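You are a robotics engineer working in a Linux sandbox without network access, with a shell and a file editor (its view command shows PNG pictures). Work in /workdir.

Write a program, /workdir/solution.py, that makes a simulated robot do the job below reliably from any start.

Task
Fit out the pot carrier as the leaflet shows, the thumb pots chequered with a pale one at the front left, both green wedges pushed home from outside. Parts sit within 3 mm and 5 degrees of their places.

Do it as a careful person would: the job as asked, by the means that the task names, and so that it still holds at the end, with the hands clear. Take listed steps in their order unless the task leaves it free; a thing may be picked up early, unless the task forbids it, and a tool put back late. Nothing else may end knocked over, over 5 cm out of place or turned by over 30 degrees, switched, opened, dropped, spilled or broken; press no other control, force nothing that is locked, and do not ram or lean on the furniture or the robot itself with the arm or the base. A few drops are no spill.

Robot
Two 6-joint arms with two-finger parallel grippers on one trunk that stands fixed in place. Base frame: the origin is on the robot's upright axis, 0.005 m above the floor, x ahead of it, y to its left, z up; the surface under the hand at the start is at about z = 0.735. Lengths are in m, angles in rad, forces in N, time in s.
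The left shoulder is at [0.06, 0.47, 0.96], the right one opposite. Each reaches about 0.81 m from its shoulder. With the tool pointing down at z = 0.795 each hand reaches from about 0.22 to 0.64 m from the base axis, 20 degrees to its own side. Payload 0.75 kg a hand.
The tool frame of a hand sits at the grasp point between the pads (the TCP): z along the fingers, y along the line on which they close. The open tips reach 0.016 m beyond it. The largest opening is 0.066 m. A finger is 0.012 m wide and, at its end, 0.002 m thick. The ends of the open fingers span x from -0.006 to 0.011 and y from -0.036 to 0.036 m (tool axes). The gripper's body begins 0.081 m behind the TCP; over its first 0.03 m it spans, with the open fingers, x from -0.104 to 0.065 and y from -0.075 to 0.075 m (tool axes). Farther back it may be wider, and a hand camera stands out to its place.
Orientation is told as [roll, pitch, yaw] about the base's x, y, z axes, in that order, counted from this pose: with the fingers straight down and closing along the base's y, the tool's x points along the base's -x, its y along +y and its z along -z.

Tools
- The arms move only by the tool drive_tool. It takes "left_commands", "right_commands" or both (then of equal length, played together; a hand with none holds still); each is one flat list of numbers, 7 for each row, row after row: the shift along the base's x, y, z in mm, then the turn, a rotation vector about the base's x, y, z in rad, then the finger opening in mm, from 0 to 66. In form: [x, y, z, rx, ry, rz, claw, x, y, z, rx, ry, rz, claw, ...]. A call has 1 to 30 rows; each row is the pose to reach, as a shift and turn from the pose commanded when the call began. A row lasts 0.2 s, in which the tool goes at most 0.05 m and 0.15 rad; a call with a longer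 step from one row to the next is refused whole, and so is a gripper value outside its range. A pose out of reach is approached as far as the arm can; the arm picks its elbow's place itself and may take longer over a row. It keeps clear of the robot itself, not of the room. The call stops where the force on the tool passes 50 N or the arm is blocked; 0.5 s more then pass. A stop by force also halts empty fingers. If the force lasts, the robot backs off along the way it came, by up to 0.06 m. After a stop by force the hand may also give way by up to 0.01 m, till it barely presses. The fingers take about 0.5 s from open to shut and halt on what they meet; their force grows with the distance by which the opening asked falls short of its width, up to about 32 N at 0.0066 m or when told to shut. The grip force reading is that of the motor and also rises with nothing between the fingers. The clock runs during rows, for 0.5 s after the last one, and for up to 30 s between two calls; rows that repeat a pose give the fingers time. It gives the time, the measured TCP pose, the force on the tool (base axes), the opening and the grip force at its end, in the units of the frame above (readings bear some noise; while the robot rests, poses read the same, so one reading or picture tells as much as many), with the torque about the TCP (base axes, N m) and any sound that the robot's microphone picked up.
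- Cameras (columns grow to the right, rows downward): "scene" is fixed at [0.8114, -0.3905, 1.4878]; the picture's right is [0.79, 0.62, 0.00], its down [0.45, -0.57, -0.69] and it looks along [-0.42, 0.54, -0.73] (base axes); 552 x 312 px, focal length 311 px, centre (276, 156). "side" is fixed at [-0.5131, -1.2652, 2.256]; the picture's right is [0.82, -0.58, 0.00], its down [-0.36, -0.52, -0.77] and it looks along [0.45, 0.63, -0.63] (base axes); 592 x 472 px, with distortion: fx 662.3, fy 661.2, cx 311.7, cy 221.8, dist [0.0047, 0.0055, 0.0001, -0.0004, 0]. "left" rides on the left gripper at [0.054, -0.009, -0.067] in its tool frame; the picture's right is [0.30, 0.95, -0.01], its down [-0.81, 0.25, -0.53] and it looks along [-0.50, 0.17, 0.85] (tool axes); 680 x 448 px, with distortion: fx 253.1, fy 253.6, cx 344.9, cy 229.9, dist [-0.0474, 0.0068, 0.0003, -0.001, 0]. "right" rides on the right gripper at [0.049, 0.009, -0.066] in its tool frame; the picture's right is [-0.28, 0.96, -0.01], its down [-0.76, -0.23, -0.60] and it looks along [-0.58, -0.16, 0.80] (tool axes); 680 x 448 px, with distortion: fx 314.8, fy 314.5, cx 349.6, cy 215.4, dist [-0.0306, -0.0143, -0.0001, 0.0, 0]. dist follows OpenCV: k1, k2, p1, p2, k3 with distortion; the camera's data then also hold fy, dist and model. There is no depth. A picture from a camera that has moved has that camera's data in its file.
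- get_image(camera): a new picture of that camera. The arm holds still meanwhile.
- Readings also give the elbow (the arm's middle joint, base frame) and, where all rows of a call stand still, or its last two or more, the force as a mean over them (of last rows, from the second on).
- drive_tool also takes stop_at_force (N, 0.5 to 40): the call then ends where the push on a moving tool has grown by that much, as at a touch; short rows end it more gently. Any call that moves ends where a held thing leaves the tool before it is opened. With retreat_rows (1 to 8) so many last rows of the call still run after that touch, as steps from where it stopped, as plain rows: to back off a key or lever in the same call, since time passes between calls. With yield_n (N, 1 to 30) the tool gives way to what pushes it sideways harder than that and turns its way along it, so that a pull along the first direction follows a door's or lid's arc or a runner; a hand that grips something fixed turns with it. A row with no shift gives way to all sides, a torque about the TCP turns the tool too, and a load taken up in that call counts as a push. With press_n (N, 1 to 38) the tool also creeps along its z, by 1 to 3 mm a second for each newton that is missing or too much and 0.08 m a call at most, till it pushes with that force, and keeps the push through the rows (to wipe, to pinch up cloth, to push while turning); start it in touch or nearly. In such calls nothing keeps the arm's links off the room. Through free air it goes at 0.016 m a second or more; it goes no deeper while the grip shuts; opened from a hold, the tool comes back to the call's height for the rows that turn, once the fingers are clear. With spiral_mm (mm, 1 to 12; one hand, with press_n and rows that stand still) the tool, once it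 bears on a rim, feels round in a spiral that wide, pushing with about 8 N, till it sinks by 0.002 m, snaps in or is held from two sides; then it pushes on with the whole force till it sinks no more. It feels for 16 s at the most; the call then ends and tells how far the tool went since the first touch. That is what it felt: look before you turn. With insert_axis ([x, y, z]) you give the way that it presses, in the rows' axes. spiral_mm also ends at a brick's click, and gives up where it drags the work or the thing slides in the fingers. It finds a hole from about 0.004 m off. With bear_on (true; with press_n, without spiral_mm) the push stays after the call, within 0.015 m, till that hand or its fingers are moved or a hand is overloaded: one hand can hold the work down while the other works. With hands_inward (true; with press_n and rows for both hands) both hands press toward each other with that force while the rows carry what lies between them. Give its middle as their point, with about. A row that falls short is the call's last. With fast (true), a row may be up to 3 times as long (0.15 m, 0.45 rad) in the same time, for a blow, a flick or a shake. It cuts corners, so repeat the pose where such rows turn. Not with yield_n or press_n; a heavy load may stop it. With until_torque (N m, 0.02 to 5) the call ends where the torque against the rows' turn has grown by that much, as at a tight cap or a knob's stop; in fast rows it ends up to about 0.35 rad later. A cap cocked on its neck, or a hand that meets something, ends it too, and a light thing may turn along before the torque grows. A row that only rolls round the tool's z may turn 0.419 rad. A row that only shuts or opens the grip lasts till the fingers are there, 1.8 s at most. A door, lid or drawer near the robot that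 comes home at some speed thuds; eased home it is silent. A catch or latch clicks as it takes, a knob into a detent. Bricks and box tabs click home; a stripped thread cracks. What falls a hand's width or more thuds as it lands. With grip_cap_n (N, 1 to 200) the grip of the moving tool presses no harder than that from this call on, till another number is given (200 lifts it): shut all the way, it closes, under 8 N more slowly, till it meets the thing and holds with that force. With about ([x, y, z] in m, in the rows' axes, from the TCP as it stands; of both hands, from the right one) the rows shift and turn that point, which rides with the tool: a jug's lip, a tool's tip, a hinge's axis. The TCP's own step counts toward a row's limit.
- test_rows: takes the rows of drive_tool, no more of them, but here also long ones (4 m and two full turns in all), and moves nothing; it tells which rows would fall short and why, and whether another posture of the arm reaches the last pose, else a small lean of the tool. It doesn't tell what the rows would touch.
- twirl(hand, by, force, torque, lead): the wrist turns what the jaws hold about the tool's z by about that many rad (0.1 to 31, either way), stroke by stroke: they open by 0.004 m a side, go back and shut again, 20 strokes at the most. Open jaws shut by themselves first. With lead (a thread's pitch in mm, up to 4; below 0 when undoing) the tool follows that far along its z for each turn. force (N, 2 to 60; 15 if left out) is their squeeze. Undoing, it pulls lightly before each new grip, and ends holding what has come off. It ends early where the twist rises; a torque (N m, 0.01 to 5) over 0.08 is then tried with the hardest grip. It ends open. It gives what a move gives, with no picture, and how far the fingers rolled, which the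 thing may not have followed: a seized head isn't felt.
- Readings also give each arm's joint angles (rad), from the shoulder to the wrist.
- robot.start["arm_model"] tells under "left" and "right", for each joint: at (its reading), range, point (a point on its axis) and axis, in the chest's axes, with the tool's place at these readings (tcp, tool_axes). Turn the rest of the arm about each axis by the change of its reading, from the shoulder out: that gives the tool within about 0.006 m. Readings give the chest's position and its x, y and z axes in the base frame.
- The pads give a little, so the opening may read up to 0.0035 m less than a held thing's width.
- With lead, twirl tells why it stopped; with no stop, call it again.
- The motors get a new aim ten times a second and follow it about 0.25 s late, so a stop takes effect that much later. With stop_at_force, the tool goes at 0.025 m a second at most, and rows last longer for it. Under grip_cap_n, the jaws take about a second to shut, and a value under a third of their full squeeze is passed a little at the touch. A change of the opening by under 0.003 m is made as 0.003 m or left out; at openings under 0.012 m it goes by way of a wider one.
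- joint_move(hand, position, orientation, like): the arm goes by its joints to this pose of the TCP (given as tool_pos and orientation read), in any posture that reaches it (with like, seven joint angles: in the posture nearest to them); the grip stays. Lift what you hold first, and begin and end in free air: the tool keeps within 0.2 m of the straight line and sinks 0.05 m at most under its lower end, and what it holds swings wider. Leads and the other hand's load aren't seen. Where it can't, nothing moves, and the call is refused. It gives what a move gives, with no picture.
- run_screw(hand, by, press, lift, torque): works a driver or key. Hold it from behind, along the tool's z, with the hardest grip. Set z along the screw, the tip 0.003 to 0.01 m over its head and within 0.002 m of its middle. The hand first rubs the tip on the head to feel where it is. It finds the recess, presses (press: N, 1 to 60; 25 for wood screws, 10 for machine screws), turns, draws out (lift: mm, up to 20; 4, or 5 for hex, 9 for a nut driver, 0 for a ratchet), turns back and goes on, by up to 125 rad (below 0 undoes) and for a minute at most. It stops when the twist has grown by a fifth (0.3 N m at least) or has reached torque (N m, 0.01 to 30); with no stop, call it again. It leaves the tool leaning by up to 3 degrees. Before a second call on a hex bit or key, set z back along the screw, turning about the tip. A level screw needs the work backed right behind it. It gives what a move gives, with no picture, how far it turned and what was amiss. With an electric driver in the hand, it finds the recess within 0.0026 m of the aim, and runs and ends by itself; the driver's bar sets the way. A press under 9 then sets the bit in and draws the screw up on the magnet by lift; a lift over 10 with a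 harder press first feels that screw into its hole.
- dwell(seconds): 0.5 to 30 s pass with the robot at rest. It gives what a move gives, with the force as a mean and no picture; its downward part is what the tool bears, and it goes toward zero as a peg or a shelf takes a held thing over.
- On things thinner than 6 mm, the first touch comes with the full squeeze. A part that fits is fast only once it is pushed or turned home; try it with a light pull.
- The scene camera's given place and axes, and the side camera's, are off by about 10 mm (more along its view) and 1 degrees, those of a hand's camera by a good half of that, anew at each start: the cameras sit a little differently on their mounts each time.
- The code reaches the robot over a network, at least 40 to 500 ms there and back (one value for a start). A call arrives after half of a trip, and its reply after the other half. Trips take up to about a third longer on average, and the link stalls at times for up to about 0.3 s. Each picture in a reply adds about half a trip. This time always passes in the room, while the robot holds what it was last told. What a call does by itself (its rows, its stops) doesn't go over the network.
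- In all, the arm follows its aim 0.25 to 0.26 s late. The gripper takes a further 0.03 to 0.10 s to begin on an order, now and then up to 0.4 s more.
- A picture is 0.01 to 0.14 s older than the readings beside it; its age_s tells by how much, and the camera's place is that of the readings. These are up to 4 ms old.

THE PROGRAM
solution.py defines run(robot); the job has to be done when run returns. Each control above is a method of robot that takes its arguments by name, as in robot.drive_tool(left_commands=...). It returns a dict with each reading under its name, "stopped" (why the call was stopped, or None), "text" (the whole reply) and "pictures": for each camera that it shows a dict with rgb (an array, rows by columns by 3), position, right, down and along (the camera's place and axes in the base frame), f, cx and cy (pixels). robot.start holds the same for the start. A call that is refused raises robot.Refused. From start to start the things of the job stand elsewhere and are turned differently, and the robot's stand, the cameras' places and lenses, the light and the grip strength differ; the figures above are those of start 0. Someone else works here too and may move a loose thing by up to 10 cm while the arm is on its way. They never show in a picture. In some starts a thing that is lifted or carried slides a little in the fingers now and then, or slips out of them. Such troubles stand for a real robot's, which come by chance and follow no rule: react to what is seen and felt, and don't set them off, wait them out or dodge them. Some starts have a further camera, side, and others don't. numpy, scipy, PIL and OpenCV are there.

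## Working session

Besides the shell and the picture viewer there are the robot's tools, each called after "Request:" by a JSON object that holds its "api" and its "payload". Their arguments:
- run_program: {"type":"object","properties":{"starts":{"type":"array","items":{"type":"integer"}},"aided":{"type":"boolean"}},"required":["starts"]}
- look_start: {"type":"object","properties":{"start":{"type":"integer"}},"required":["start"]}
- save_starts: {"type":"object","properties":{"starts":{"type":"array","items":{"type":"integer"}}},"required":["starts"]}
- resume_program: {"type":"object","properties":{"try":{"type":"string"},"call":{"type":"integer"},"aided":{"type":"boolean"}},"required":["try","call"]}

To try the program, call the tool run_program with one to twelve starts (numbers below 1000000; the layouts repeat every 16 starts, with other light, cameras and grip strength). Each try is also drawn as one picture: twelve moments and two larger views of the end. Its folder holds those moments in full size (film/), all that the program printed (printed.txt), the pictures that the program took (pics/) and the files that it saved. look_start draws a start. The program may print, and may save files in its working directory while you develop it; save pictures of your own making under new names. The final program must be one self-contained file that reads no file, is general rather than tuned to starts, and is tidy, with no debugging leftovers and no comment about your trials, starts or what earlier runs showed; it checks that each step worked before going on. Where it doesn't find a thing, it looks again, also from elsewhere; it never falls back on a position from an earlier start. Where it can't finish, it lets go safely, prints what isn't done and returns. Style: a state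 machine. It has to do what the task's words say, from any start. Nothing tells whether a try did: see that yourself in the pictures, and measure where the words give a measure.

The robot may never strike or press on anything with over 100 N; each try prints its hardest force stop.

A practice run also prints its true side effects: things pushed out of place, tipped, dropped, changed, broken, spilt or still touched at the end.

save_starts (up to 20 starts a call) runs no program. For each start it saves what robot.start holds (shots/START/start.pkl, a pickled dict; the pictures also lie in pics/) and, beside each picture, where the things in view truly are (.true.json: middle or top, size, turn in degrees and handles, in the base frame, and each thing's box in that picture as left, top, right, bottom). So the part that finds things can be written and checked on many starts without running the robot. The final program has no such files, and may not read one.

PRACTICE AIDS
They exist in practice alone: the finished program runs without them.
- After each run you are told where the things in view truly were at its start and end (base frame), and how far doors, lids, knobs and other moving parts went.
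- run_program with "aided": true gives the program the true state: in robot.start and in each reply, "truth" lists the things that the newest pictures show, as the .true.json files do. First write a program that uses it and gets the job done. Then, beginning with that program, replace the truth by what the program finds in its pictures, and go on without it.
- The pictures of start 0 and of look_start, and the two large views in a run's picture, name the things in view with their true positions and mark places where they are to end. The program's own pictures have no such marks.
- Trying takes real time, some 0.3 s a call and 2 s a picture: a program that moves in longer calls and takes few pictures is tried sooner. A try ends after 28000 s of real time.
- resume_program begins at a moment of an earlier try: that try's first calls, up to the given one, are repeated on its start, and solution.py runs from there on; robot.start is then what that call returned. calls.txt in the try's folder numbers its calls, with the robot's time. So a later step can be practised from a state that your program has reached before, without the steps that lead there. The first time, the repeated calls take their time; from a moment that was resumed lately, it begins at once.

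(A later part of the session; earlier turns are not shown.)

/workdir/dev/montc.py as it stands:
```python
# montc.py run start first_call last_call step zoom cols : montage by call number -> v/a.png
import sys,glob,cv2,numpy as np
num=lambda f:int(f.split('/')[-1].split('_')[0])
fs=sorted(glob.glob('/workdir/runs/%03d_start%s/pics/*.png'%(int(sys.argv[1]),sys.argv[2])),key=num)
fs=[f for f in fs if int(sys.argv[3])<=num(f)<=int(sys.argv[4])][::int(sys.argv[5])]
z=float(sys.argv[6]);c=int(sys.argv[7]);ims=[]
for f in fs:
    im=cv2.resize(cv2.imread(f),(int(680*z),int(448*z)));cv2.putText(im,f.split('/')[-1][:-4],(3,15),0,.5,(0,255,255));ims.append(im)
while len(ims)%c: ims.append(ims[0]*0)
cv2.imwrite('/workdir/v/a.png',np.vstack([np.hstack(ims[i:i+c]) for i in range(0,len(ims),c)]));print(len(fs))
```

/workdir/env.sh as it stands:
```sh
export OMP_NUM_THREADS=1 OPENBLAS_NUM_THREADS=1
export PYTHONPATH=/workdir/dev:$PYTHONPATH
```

Request:
{"api": "run_program", "payload": {"starts": [248,249,250,251,252,253,254,255]}}

```text
start 248: the program ran to its end; ended at 951 s after 623 calls; force stops 0; side effects: carrier rib was dropped, not set down; picture: runs/049_start248/film.png
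truly, at the start (base frame, m): pot carrier middle [0.469, 0.16, 0.818], turned -103.0 degrees; long divider middle [0.439, 0.377, 0.761], turned -1.0 degrees; black sign middle [0.275, 0.448, 0.773], turned -91.0 degrees; short divider middle [0.297, 0.511, 0.757], turned -79.0 degrees; short divider middle [0.58, 0.536, 0.757], turned 153.0 degrees; short divider middle [0.559, 0.46, 0.757], turned 91.0 degrees; pale thumb pot middle [0.311, -0.073, 0.776], turned 138.0 degrees; dark thumb pot middle [0.627, -0.067, 0.776], turned -65.0 degrees; dark thumb pot middle [0.378, -0.031, 0.776], turned -77.0 degrees; pale thumb pot middle [0.46, -0.138, 0.776], turned 109.0 degrees; pale thumb pot middle [0.461, -0.049, 0.776], turned -115.0 degrees; dark thumb pot middle [0.394, -0.147, 0.776], turned -89.0 degrees; dark thumb pot middle [0.558, -0.171, 0.776], turned 4.0 degrees; pale thumb pot middle [0.274, -0.139, 0.776], turned -104.0 degrees; carrier handle middle [0.364, 0.185, 0.748], turned -104.0 degrees; locking wedge middle [0.303, 0.295, 0.747], turned 153.0 degrees
truly, at the end (base frame, m): pot carrier middle [0.481, 0.124, 0.818], turned -103.0 degrees; long divider middle [0.486, 0.123, 0.765], turned -103.0 degrees; black sign middle [0.275, 0.448, 0.773], turned -91.0 degrees; short divider middle [0.281, 0.151, 0.757], turned 90.0 degrees; short divider middle [0.571, 0.403, 0.746], turned 101.0 degrees; short divider middle [0.486, 0.122, 0.765], turned -13.0 degrees; pale thumb pot middle [0.311, -0.073, 0.776], turned 138.0 degrees; dark thumb pot middle [0.627, -0.067, 0.776], turned -65.0 degrees; dark thumb pot middle [0.378, -0.031, 0.776], turned -77.0 degrees; pale thumb pot middle [0.46, -0.138, 0.776], turned 109.0 degrees; pale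 thumb pot middle [0.461, -0.049, 0.776], turned -115.0 degrees; dark thumb pot middle [0.394, -0.147, 0.776], turned -89.0 degrees; dark thumb pot middle [0.558, -0.171, 0.776], turned 4.0 degrees; pale thumb pot middle [0.274, -0.139, 0.776], turned -104.0 degrees; carrier handle middle [0.364, 0.185, 0.748], turned -104.0 degrees; locking wedge middle [0.303, 0.295, 0.747], turned 153.0 degrees
enter: the short divider can't be seen against the carrier
enter: the short divider can't be seen against the carrier
carry: the left arm was stopped on its way
recover: the short divider is not in the fingers
feed: the short divider can't be seen against the carrier
feed: the short divider can't be seen against the carrier
feed: the short divider can't be seen against the carrier
feed: the short divider can't be seen against the carrier
There is no way left to fit the left short divider.
Not done: left short divider, right short divider, sign, pale pot 1 at the front, pale pot 2 at the back, pale pot 3 at the front, pale pot 4 at the back, dark pot 1 at the back, dark pot 2 at the front, dark pot 3 at the back, dark pot 4 at the front, handle, left wedge, right wedge

start 249: the program ran to its end; ended at 1901 s after 943 calls; force stops 0; side effects: none; picture: runs/049_start249/film.png
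truly, at the start (base frame, m): pot carrier middle [0.506, 0.103, 0.815], turned -89.0 degrees; long divider middle [0.646, 0.45, 0.756], turned 76.0 degrees; black sign middle [0.346, 0.428, 0.772], turned -95.0 degrees; short divider middle [0.612, 0.252, 0.756], turned -77.0 degrees; short divider middle [0.442, 0.471, 0.756], turned -112.0 degrees; short divider middle [0.524, 0.422, 0.756], turned 94.0 degrees; pale thumb pot middle [0.343, -0.118, 0.774], turned -105.0 degrees; dark thumb pot middle [0.641, -0.016, 0.774], turned -103.0 degrees; dark thumb pot middle [0.414, -0.083, 0.774], turned -118.0 degrees; pale thumb pot middle [0.402, -0.174, 0.774], turned 76.0 degrees; pale thumb pot middle [0.523, -0.07, 0.774], turned 43.0 degrees; dark thumb pot middle [0.51, -0.147, 0.774], turned -85.0 degrees; dark thumb pot middle [0.312, 0.011, 0.774], turned -149.0 degrees; pale thumb pot middle [0.631, -0.136, 0.774], turned -109.0 degrees; carrier handle middle [0.405, 0.149, 0.748], turned 88.0 degrees; locking wedge middle [0.347, 0.279, 0.746], turned 111.0 degrees
truly, at the end (base frame, m): pot carrier middle [0.499, 0.122, 0.815], turned -85.0 degrees; long divider middle [0.504, 0.122, 0.763], turned -85.0 degrees; black sign middle [0.439, 0.117, 0.775], turned 95.0 degrees; short divider middle [0.499, 0.179, 0.763], turned 5.0 degrees; short divider middle [0.504, 0.122, 0.763], turned 5.0 degrees; short divider middle [0.508, 0.065, 0.763], turned 5.0 degrees; pale thumb pot middle [0.468, 0.204, 0.781], turned 94.0 degrees; dark thumb pot middle [0.481, 0.033, 0.781], turned -86.0 degrees; dark thumb pot middle [0.472, 0.149, 0.781], turned -86.0 degrees; pale thumb pot middle [0.53, 0.153, 0.781], turned 94.0 degrees; pale thumb pot middle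 [0.539, 0.037, 0.781], turned 94.0 degrees; dark thumb pot middle [0.535, 0.096, 0.781], turned -86.0 degrees; dark thumb pot middle [0.526, 0.21, 0.781], turned 94.0 degrees; pale thumb pot middle [0.477, 0.091, 0.781], turned 95.0 degrees; carrier handle middle [0.503, 0.123, 0.863], turned -86.0 degrees; locking wedge middle [0.514, -0.002, 0.873], turned 95.0 degrees
grip: the pot has moved
approach: the pot is no longer where it was
The pot carrier is fitted out.

start 250: the program ran to its end; ended at 1366 s after 781 calls; force stops 0; side effects: none; picture: runs/049_start250/film.png
truly, at the start (base frame, m): pot carrier middle [0.489, 0.146, 0.826], turned -85.0 degrees; long divider middle [0.425, 0.365, 0.768], turned 2.0 degrees; black sign middle [0.258, 0.428, 0.78], turned -88.0 degrees; short divider middle [0.429, 0.487, 0.764], turned -81.0 degrees; short divider middle [0.29, 0.562, 0.764], turned 34.0 degrees; short divider middle [0.539, 0.304, 0.764], turned 175.0 degrees; pale thumb pot middle [0.446, -0.214, 0.783], turned -73.0 degrees; dark thumb pot middle [0.319, -0.152, 0.783], turned -69.0 degrees; dark thumb pot middle [0.524, -0.034, 0.783], turned 6.0 degrees; pale thumb pot middle [0.345, -0.086, 0.783], turned -131.0 degrees; pale thumb pot middle [0.445, -0.073, 0.783], turned -69.0 degrees; dark thumb pot middle [0.274, -0.074, 0.783], turned -99.0 degrees; dark thumb pot middle [0.407, -0.137, 0.783], turned -125.0 degrees; pale thumb pot middle [0.634, -0.118, 0.783], turned -45.0 degrees; carrier handle middle [0.323, 0.158, 0.755], turned -86.0 degrees; locking wedge middle [0.264, 0.176, 0.753], turned -121.0 degrees
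truly, at the end (base frame, m): pot carrier middle [0.491, 0.144, 0.826], turned -83.0 degrees; long divider middle [0.495, 0.145, 0.772], turned -83.0 degrees; black sign middle [0.427, 0.136, 0.784], turned -83.0 degrees; short divider middle [0.496, 0.144, 0.772], turned 7.0 degrees; short divider middle [0.488, 0.206, 0.772], turned 7.0 degrees; short divider middle [0.503, 0.084, 0.772], turned -173.0 degrees; pale thumb pot middle [0.524, 0.179, 0.791], turned 97.0 degrees; dark thumb pot middle [0.531, 0.119, 0.791], turned 96.0 degrees; dark thumb pot middle [0.479, 0.051, 0.791], turned -83.0 degrees; pale thumb pot middle [0.454, 0.232, 0.791], turned -83.0 degrees; pale thumb pot middle [0.471, 0.11, 0.791], turned 97.0 degrees; dark thumb pot middle [0.514, 0.239, 0.791], turned 98.0 degrees; dark thumb pot middle [0.461, 0.171, 0.791], turned -83.0 degrees; pale thumb pot middle [0.538, 0.058, 0.791], turned 96.0 degrees; carrier handle middle [0.495, 0.146, 0.878], turned 97.0 degrees; locking wedge middle [0.512, 0.013, 0.889], turned 96.0 degrees
The pot carrier is fitted out.

start 251: the program ran to its end; ended at 4147 s after 1526 calls; force stops 0; side effects: none; picture: runs/049_start251/film.png
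truly, at the start (base frame, m): pot carrier middle [0.474, 0.259, 0.828], turned -79.0 degrees; long divider middle [0.416, 0.452, 0.768], turned 6.0 degrees; black sign middle [0.245, 0.502, 0.781], turned -84.0 degrees; short divider middle [0.411, 0.497, 0.768], turned 6.0 degrees; short divider middle [0.578, 0.322, 0.764], turned 104.0 degrees; short divider middle [0.336, 0.616, 0.764], turned -4.0 degrees; pale thumb pot middle [0.544, 0.064, 0.784], turned -27.0 degrees; dark thumb pot middle [0.574, -0.083, 0.784], turned -61.0 degrees; dark thumb pot middle [0.304, -0.049, 0.784], turned -99.0 degrees; pale thumb pot middle [0.424, -0.129, 0.784], turned 177.0 degrees; pale thumb pot middle [0.471, 0.058, 0.784], turned -67.0 degrees; dark thumb pot middle [0.289, 0.102, 0.784], turned -88.0 degrees; dark thumb pot middle [0.39, -0.006, 0.784], turned -63.0 degrees; pale thumb pot middle [0.465, -0.032, 0.784], turned 68.0 degrees; carrier handle middle [0.352, 0.249, 0.755], turned -87.0 degrees; locking wedge middle [0.288, 0.216, 0.754], turned -165.0 degrees
truly, at the end (base frame, m): pot carrier middle [0.456, 0.272, 0.828], turned -91.0 degrees; long divider middle [0.461, 0.272, 0.772], turned -91.0 degrees; black sign middle [0.391, 0.273, 0.785], turned -91.0 degrees; short divider middle [0.461, 0.272, 0.772], turned 179.0 degrees; short divider middle [0.46, 0.21, 0.772], turned 179.0 degrees; short divider middle [0.462, 0.334, 0.772], turned -1.0 degrees; pale thumb pot middle [0.429, 0.242, 0.792], turned -91.0 degrees; dark thumb pot middle [0.574, -0.083, 0.784], turned -61.0 degrees; dark thumb pot middle [0.304, -0.049, 0.784], turned -99.0 degrees; pale thumb pot middle [0.17, 0.079, 0.065], turned -151.0 degrees; pale thumb pot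 middle [0.433, 0.366, 0.792], turned -91.0 degrees; dark thumb pot middle [0.289, 0.102, 0.784], turned -88.0 degrees; dark thumb pot middle [0.39, -0.006, 0.784], turned -63.0 degrees; pale thumb pot middle [0.492, 0.303, 0.792], turned -91.0 degrees; carrier handle middle [0.352, 0.249, 0.755], turned -87.0 degrees; locking wedge middle [0.288, 0.216, 0.754], turned -165.0 degrees
carry: the left arm was stopped on its way
recover: the long divider is not in the fingers
carry: the right arm was stopped on its way
recover: the pot is not in the fingers
grip: the pot has moved
approach: the pot is no longer where it was
grip: the pot has moved
grip: the pot has moved
approach: the pot is no longer where it was
approach: the pot is no longer where it was
approach: the pot is no longer where it was
approach: the pot is no longer where it was
grip: the pot has moved
approach: the pot is no longer where it was
There is no way left to fit the pale pot 4 at the back.
Not done: pale pot 4 at the back, dark pot 1 at the back, dark pot 2 at the front, dark pot 3 at the back, dark pot 4 at the front, handle, left wedge, right wedge

start 252: the program ran to its end; ended at 1270 s after 706 calls; force stops 0; side effects: none; picture: runs/049_start252/film.png
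truly, at the start (base frame, m): pot carrier middle [0.451, 0.201, 0.827], turned -80.0 degrees; long divider middle [0.429, 0.41, 0.768], turned -1.0 degrees; black sign middle [0.266, 0.482, 0.781], turned -91.0 degrees; short divider middle [0.548, 0.467, 0.764], turned 138.0 degrees; short divider middle [0.32, 0.605, 0.764], turned 155.0 degrees; short divider middle [0.433, 0.545, 0.768], turned -1.0 degrees; pale thumb pot middle [0.44, -0.147, 0.784], turned -76.0 degrees; dark thumb pot middle [0.303, -0.026, 0.784], turned -147.0 degrees; dark thumb pot middle [0.448, 0.007, 0.784], turned -108.0 degrees; pale thumb pot middle [0.369, -0.02, 0.784], turned -81.0 degrees; pale thumb pot middle [0.376, -0.117, 0.784], turned 66.0 degrees; dark thumb pot middle [0.535, -0.048, 0.784], turned -103.0 degrees; dark thumb pot middle [0.664, -0.114, 0.784], turned -105.0 degrees; pale thumb pot middle [0.282, -0.139, 0.784], turned -161.0 degrees; carrier handle middle [0.325, 0.219, 0.755], turned -93.0 degrees; locking wedge middle [0.251, 0.282, 0.754], turned 68.0 degrees
truly, at the end (base frame, m): pot carrier middle [0.446, 0.203, 0.827], turned -82.0 degrees; long divider middle [0.45, 0.203, 0.772], turned -82.0 degrees; black sign middle [0.381, 0.193, 0.785], turned -82.0 degrees; short divider middle [0.451, 0.203, 0.772], turned -172.0 degrees; short divider middle [0.459, 0.142, 0.772], turned 8.0 degrees; short divider middle [0.442, 0.264, 0.772], turned 8.0 degrees; pale thumb pot middle [0.494, 0.116, 0.791], turned -82.0 degrees; dark thumb pot middle [0.469, 0.3, 0.791], turned 97.0 degrees; dark thumb pot middle [0.415, 0.23, 0.791], turned 98.0 degrees; pale thumb pot middle [0.408, 0.291, 0.791], turned 99.0 degrees; pale thumb pot middle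 [0.425, 0.17, 0.791], turned 98.0 degrees; dark thumb pot middle [0.486, 0.177, 0.791], turned -83.0 degrees; dark thumb pot middle [0.433, 0.107, 0.791], turned -82.0 degrees; pale thumb pot middle [0.478, 0.238, 0.791], turned -82.0 degrees; carrier handle middle [0.45, 0.204, 0.88], turned -82.0 degrees; locking wedge middle [0.469, 0.071, 0.89], turned 98.0 degrees
The pot carrier is fitted out.

start 253: the program ran to its end; ended at 1368 s after 809 calls; force stops 0; side effects: none; picture: runs/049_start253/film.png
truly, at the start (base frame, m): pot carrier middle [0.442, 0.177, 0.823], turned -90.0 degrees; long divider middle [0.44, 0.575, 0.761], turned 8.0 degrees; black sign middle [0.273, 0.483, 0.777], turned -94.0 degrees; short divider middle [0.287, 0.319, 0.761], turned -98.0 degrees; short divider middle [0.577, 0.341, 0.761], turned 107.0 degrees; short divider middle [0.443, 0.538, 0.765], turned -4.0 degrees; pale thumb pot middle [0.326, -0.1, 0.78], turned -6.0 degrees; dark thumb pot middle [0.265, -0.158, 0.78], turned -100.0 degrees; dark thumb pot middle [0.286, -0.044, 0.78], turned -75.0 degrees; pale thumb pot middle [0.356, -0.017, 0.78], turned -100.0 degrees; pale thumb pot middle [0.441, -0.055, 0.78], turned 15.0 degrees; dark thumb pot middle [0.569, 0.013, 0.78], turned -118.0 degrees; dark thumb pot middle [0.54, -0.133, 0.78], turned -80.0 degrees; pale thumb pot middle [0.515, -0.065, 0.78], turned -78.0 degrees; carrier handle middle [0.328, 0.212, 0.752], turned -93.0 degrees; locking wedge middle [0.269, 0.219, 0.751], turned -120.0 degrees
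truly, at the end (base frame, m): pot carrier middle [0.438, 0.176, 0.823], turned -91.0 degrees; long divider middle [0.443, 0.175, 0.769], turned -91.0 degrees; black sign middle [0.374, 0.178, 0.781], turned 89.0 degrees; short divider middle [0.445, 0.236, 0.769], turned -1.0 degrees; short divider middle [0.443, 0.175, 0.769], turned 179.0 degrees; short divider middle [0.442, 0.115, 0.769], turned 179.0 degrees; pale thumb pot middle [0.475, 0.205, 0.787], turned 89.0 degrees; dark thumb pot middle [0.414, 0.206, 0.787], turned 89.0 degrees; dark thumb pot middle [0.476, 0.265, 0.787], turned 89.0 degrees; pale thumb pot middle [0.414, 0.267, 0.787], turned 88.0 degrees; pale thumb pot middle [0.412, 0.146, 0.787], turned 89.0 degrees; dark thumb pot middle [0.41, 0.084, 0.787], turned 89.0 degrees; dark thumb pot middle [0.472, 0.146, 0.787], turned -91.0 degrees; pale thumb pot middle [0.471, 0.084, 0.787], turned -91.0 degrees; carrier handle middle [0.443, 0.175, 0.874], turned -91.0 degrees; locking wedge middle [0.44, 0.045, 0.884], turned 89.0 degrees
enter: the wedge has slid in the fingers
The pot carrier is fitted out.

start 254: the program ran to its end; ended at 1246 s after 747 calls; force stops 0; side effects: none; picture: runs/049_start254/film.png
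truly, at the start (base frame, m): pot carrier middle [0.506, 0.183, 0.82], turned -80.0 degrees; long divider middle [0.435, 0.436, 0.762], turned 4.0 degrees; black sign middle [0.267, 0.493, 0.774], turned -86.0 degrees; short divider middle [0.575, 0.439, 0.758], turned 88.0 degrees; short divider middle [0.574, 0.571, 0.758], turned 64.0 degrees; short divider middle [0.374, 0.597, 0.758], turned -126.0 degrees; pale thumb pot middle [0.424, 0.03, 0.777], turned -60.0 degrees; dark thumb pot middle [0.302, 0.068, 0.777], turned 114.0 degrees; dark thumb pot middle [0.647, -0.01, 0.777], turned -95.0 degrees; pale thumb pot middle [0.572, -0.137, 0.777], turned -93.0 degrees; pale thumb pot middle [0.425, -0.076, 0.777], turned -73.0 degrees; dark thumb pot middle [0.491, -0.061, 0.777], turned -109.0 degrees; dark thumb pot middle [0.314, -0.116, 0.777], turned -78.0 degrees; pale thumb pot middle [0.501, 0.0, 0.777], turned -102.0 degrees; carrier handle middle [0.359, 0.226, 0.749], turned -86.0 degrees; locking wedge middle [0.293, 0.253, 0.748], turned -154.0 degrees
truly, at the end (base frame, m): pot carrier middle [0.508, 0.171, 0.82], turned -80.0 degrees; long divider middle [0.513, 0.172, 0.766], turned -80.0 degrees; black sign middle [0.445, 0.159, 0.778], turned 100.0 degrees; short divider middle [0.502, 0.231, 0.766], turned -170.0 degrees; short divider middle [0.512, 0.171, 0.766], turned 10.0 degrees; short divider middle [0.523, 0.111, 0.766], turned -170.0 degrees; pale thumb pot middle [0.468, 0.255, 0.784], turned 100.0 degrees; dark thumb pot middle [0.476, 0.196, 0.784], turned 100.0 degrees; dark thumb pot middle [0.499, 0.077, 0.784], turned -80.0 degrees; pale thumb pot middle [0.559, 0.087, 0.784], turned -80.0 degrees; pale thumb pot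 middle [0.489, 0.137, 0.784], turned -80.0 degrees; dark thumb pot middle [0.548, 0.146, 0.784], turned -79.0 degrees; dark thumb pot middle [0.527, 0.266, 0.784], turned 100.0 degrees; pale thumb pot middle [0.538, 0.207, 0.784], turned -80.0 degrees; carrier handle middle [0.512, 0.171, 0.871], turned -80.0 degrees; locking wedge middle [0.535, 0.043, 0.881], turned 100.0 degrees
grip: the pot has moved
approach: the pot is no longer where it was
The pot carrier is fitted out.

start 255: the program ran to its end; ended at 1382 s after 776 calls; force stops 0; side effects: none; picture: runs/049_start255/film.png
truly, at the start (base frame, m): pot carrier middle [0.452, 0.135, 0.816], turned -94.0 degrees; long divider middle [0.574, 0.419, 0.757], turned -110.0 degrees; black sign middle [0.305, 0.464, 0.773], turned -96.0 degrees; short divider middle [0.566, 0.122, 0.757], turned -93.0 degrees; short divider middle [0.266, 0.255, 0.757], turned -100.0 degrees; short divider middle [0.352, 0.571, 0.757], turned 128.0 degrees; pale thumb pot middle [0.261, -0.087, 0.775], turned -114.0 degrees; dark thumb pot middle [0.422, -0.135, 0.775], turned -149.0 degrees; dark thumb pot middle [0.398, -0.075, 0.775], turned -152.0 degrees; pale thumb pot middle [0.336, -0.154, 0.775], turned -95.0 degrees; pale thumb pot middle [0.474, -0.054, 0.775], turned -111.0 degrees; dark thumb pot middle [0.245, 0.005, 0.775], turned -96.0 degrees; dark thumb pot middle [0.533, -0.159, 0.775], turned -87.0 degrees; pale thumb pot middle [0.589, -0.079, 0.775], turned 64.0 degrees; carrier handle middle [0.338, 0.17, 0.749], turned -94.0 degrees; locking wedge middle [0.299, 0.19, 0.747], turned -74.0 degrees
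truly, at the end (base frame, m): pot carrier middle [0.452, 0.133, 0.816], turned -94.0 degrees; long divider middle [0.457, 0.132, 0.764], turned 86.0 degrees; black sign middle [0.391, 0.137, 0.776], turned 86.0 degrees; short divider middle [0.452, 0.074, 0.764], turned -4.0 degrees; short divider middle [0.457, 0.132, 0.764], turned -4.0 degrees; short divider middle [0.461, 0.189, 0.764], turned -4.0 degrees; pale thumb pot middle [0.435, 0.22, 0.782], turned 85.0 degrees; dark thumb pot middle [0.43, 0.164, 0.782], turned -95.0 degrees; dark thumb pot middle [0.422, 0.047, 0.782], turned 85.0 degrees; pale thumb pot middle [0.488, 0.158, 0.782], turned 86.0 degrees; pale thumb pot middle [0.425, 0.105, 0.782], turned -94.0 degrees; dark thumb pot middle [0.491, 0.215, 0.782], turned 86.0 degrees; dark thumb pot middle [0.483, 0.1, 0.782], turned -95.0 degrees; pale thumb pot middle [0.479, 0.044, 0.782], turned 86.0 degrees; carrier handle middle [0.456, 0.132, 0.865], turned -94.0 degrees; locking wedge middle [0.465, 0.257, 0.874], turned -94.0 degrees
grip: the pot has moved
The pot carrier is fitted out.
```

```bash
cd /workdir && . ./env.sh; ls runs/049_start248/pics | grep png | wc -l; python3 dev/montc.py 49 248 60 700 5 0.3 8
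```

```text
282
52
```

View /workdir/v/a.png

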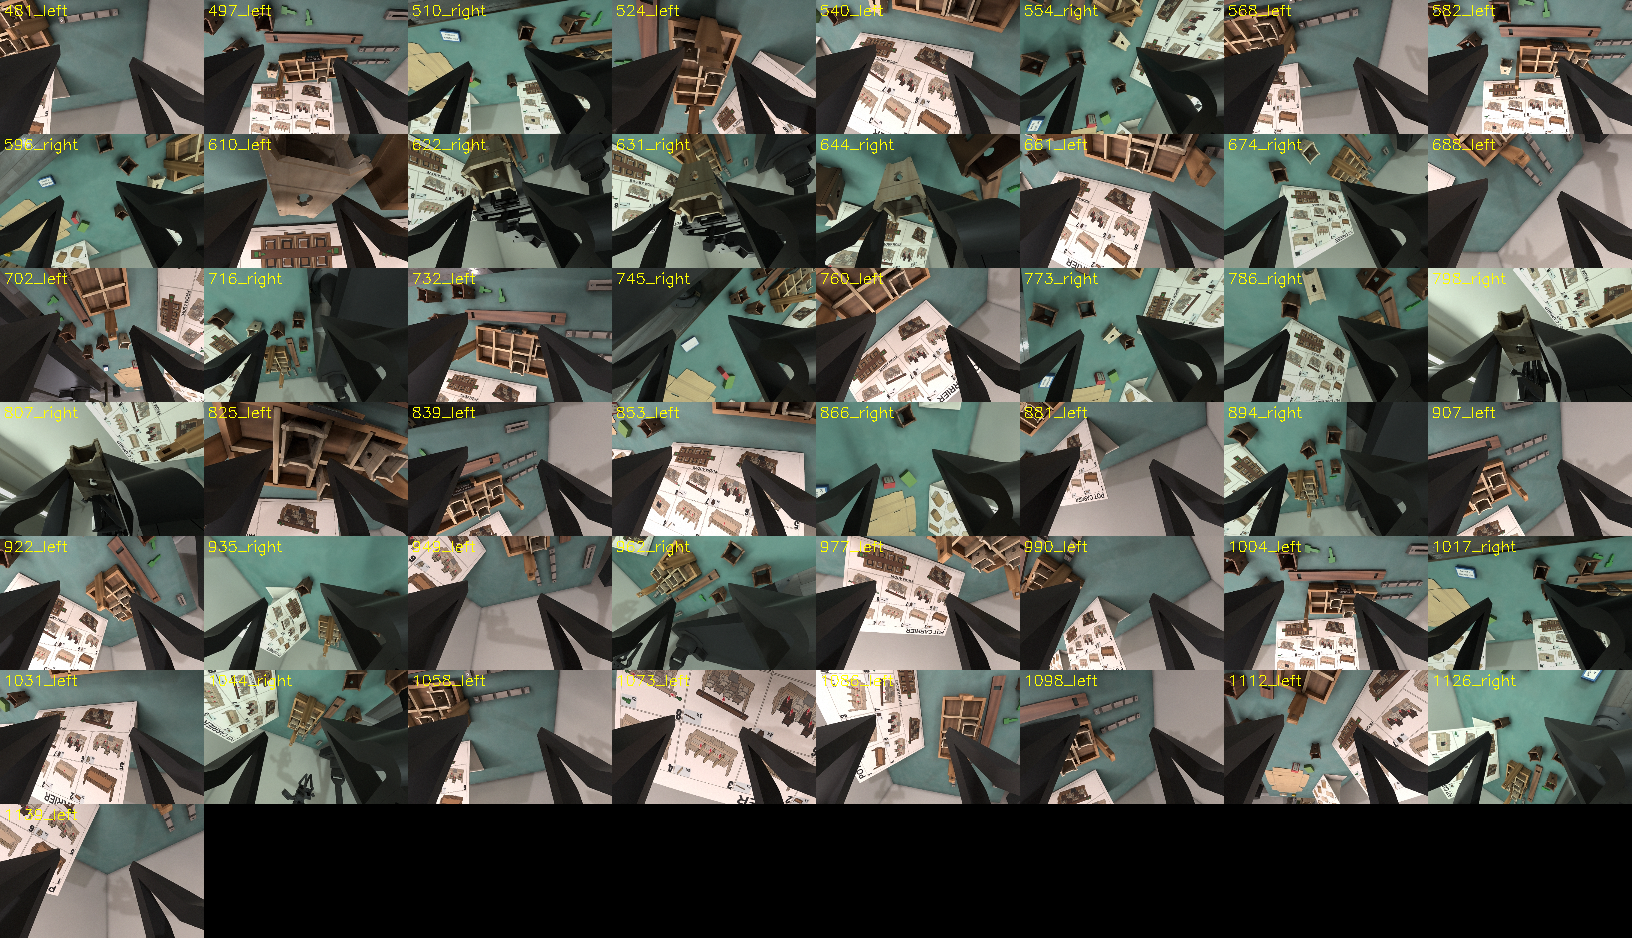

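Request:
{"api": "save_starts", "payload": {"starts": [248,251]}}

```text
shots/248: start.pkl, pics/000_scene.true.json, pics/000_right.true.json, pics/000_left.true.json, pics/000_side.true.json
shots/251: start.pkl, pics/000_scene.true.json, pics/000_right.true.json, pics/000_left.true.json, pics/000_side.true.json
```

```bash
cd /workdir && . ./env.sh; ls runs/049_start251/pics | grep png | sort -n | tail -1; python3 dev/montc.py 49 251 480 1150 6 0.3 8
```

```text
1596_right.png
49
```

View /workdir/v/a.png

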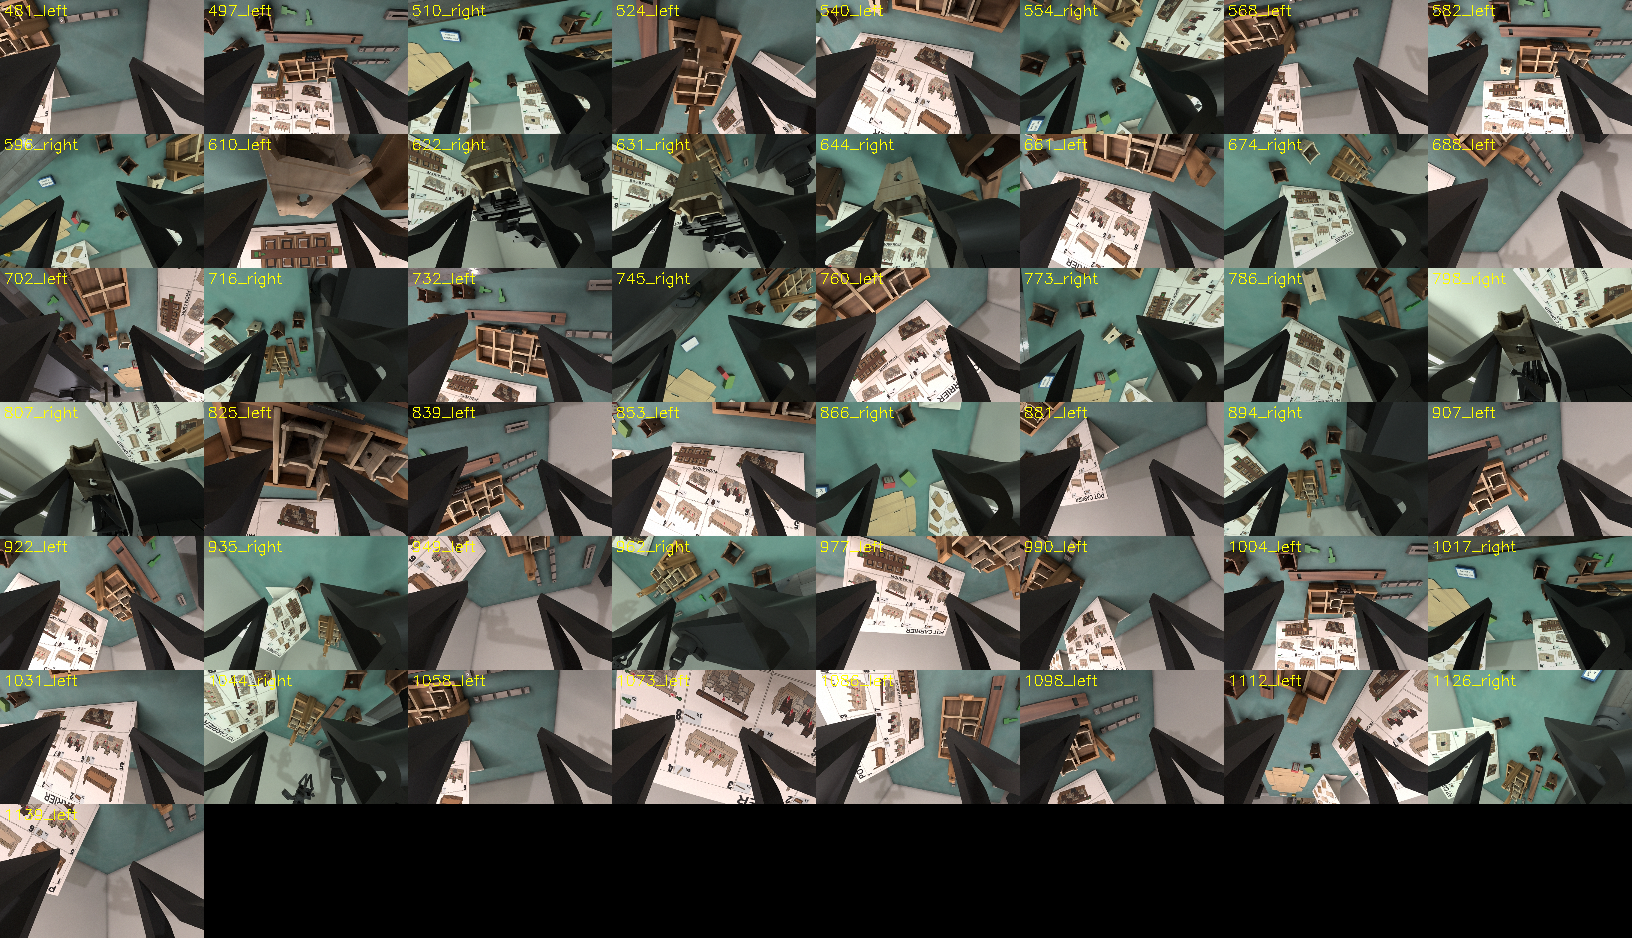

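```bash
cd /workdir && . ./env.sh && python3 dev/montc.py 49 251 385 480 1 0.3 8; for f in $(ls runs/049_start251/pics/*_right.json | awk -F/ '{split($4,a,"_"); if (a[1]>=385 && a[1]<=450) print}'); do echo $(basename $f) $(cut -c1-40 $f); done
```

```text
38
400_right.json {"position": [0.4066, -0.1776, 1.0006],
402_right.json {"position": [0.4036, -0.1812, 0.8999],
404_right.json {"position": [0.4048, -0.1782, 0.8945],
406_right.json {"position": [0.4058, -0.1776, 0.8948],
408_right.json {"position": [0.4061, -0.1776, 0.8709],
411_right.json {"position": [0.4065, -0.1773, 0.9096],
413_right.json {"position": [0.2831, -0.0285, 1.0459],
430_right.json {"position": [0.563, 0.0293, 1.1005], "r
432_right.json {"position": [0.5648, 0.0313, 0.902], "r
434_right.json {"position": [0.5503, 0.0494, 0.8952], "
437_right.json {"position": [0.4916, -0.0051, 0.9522],
439_right.json {"position": [0.4356, -0.0047, 0.9214],
441_right.json {"position": [0.4929, -0.0687, 0.9008],
```

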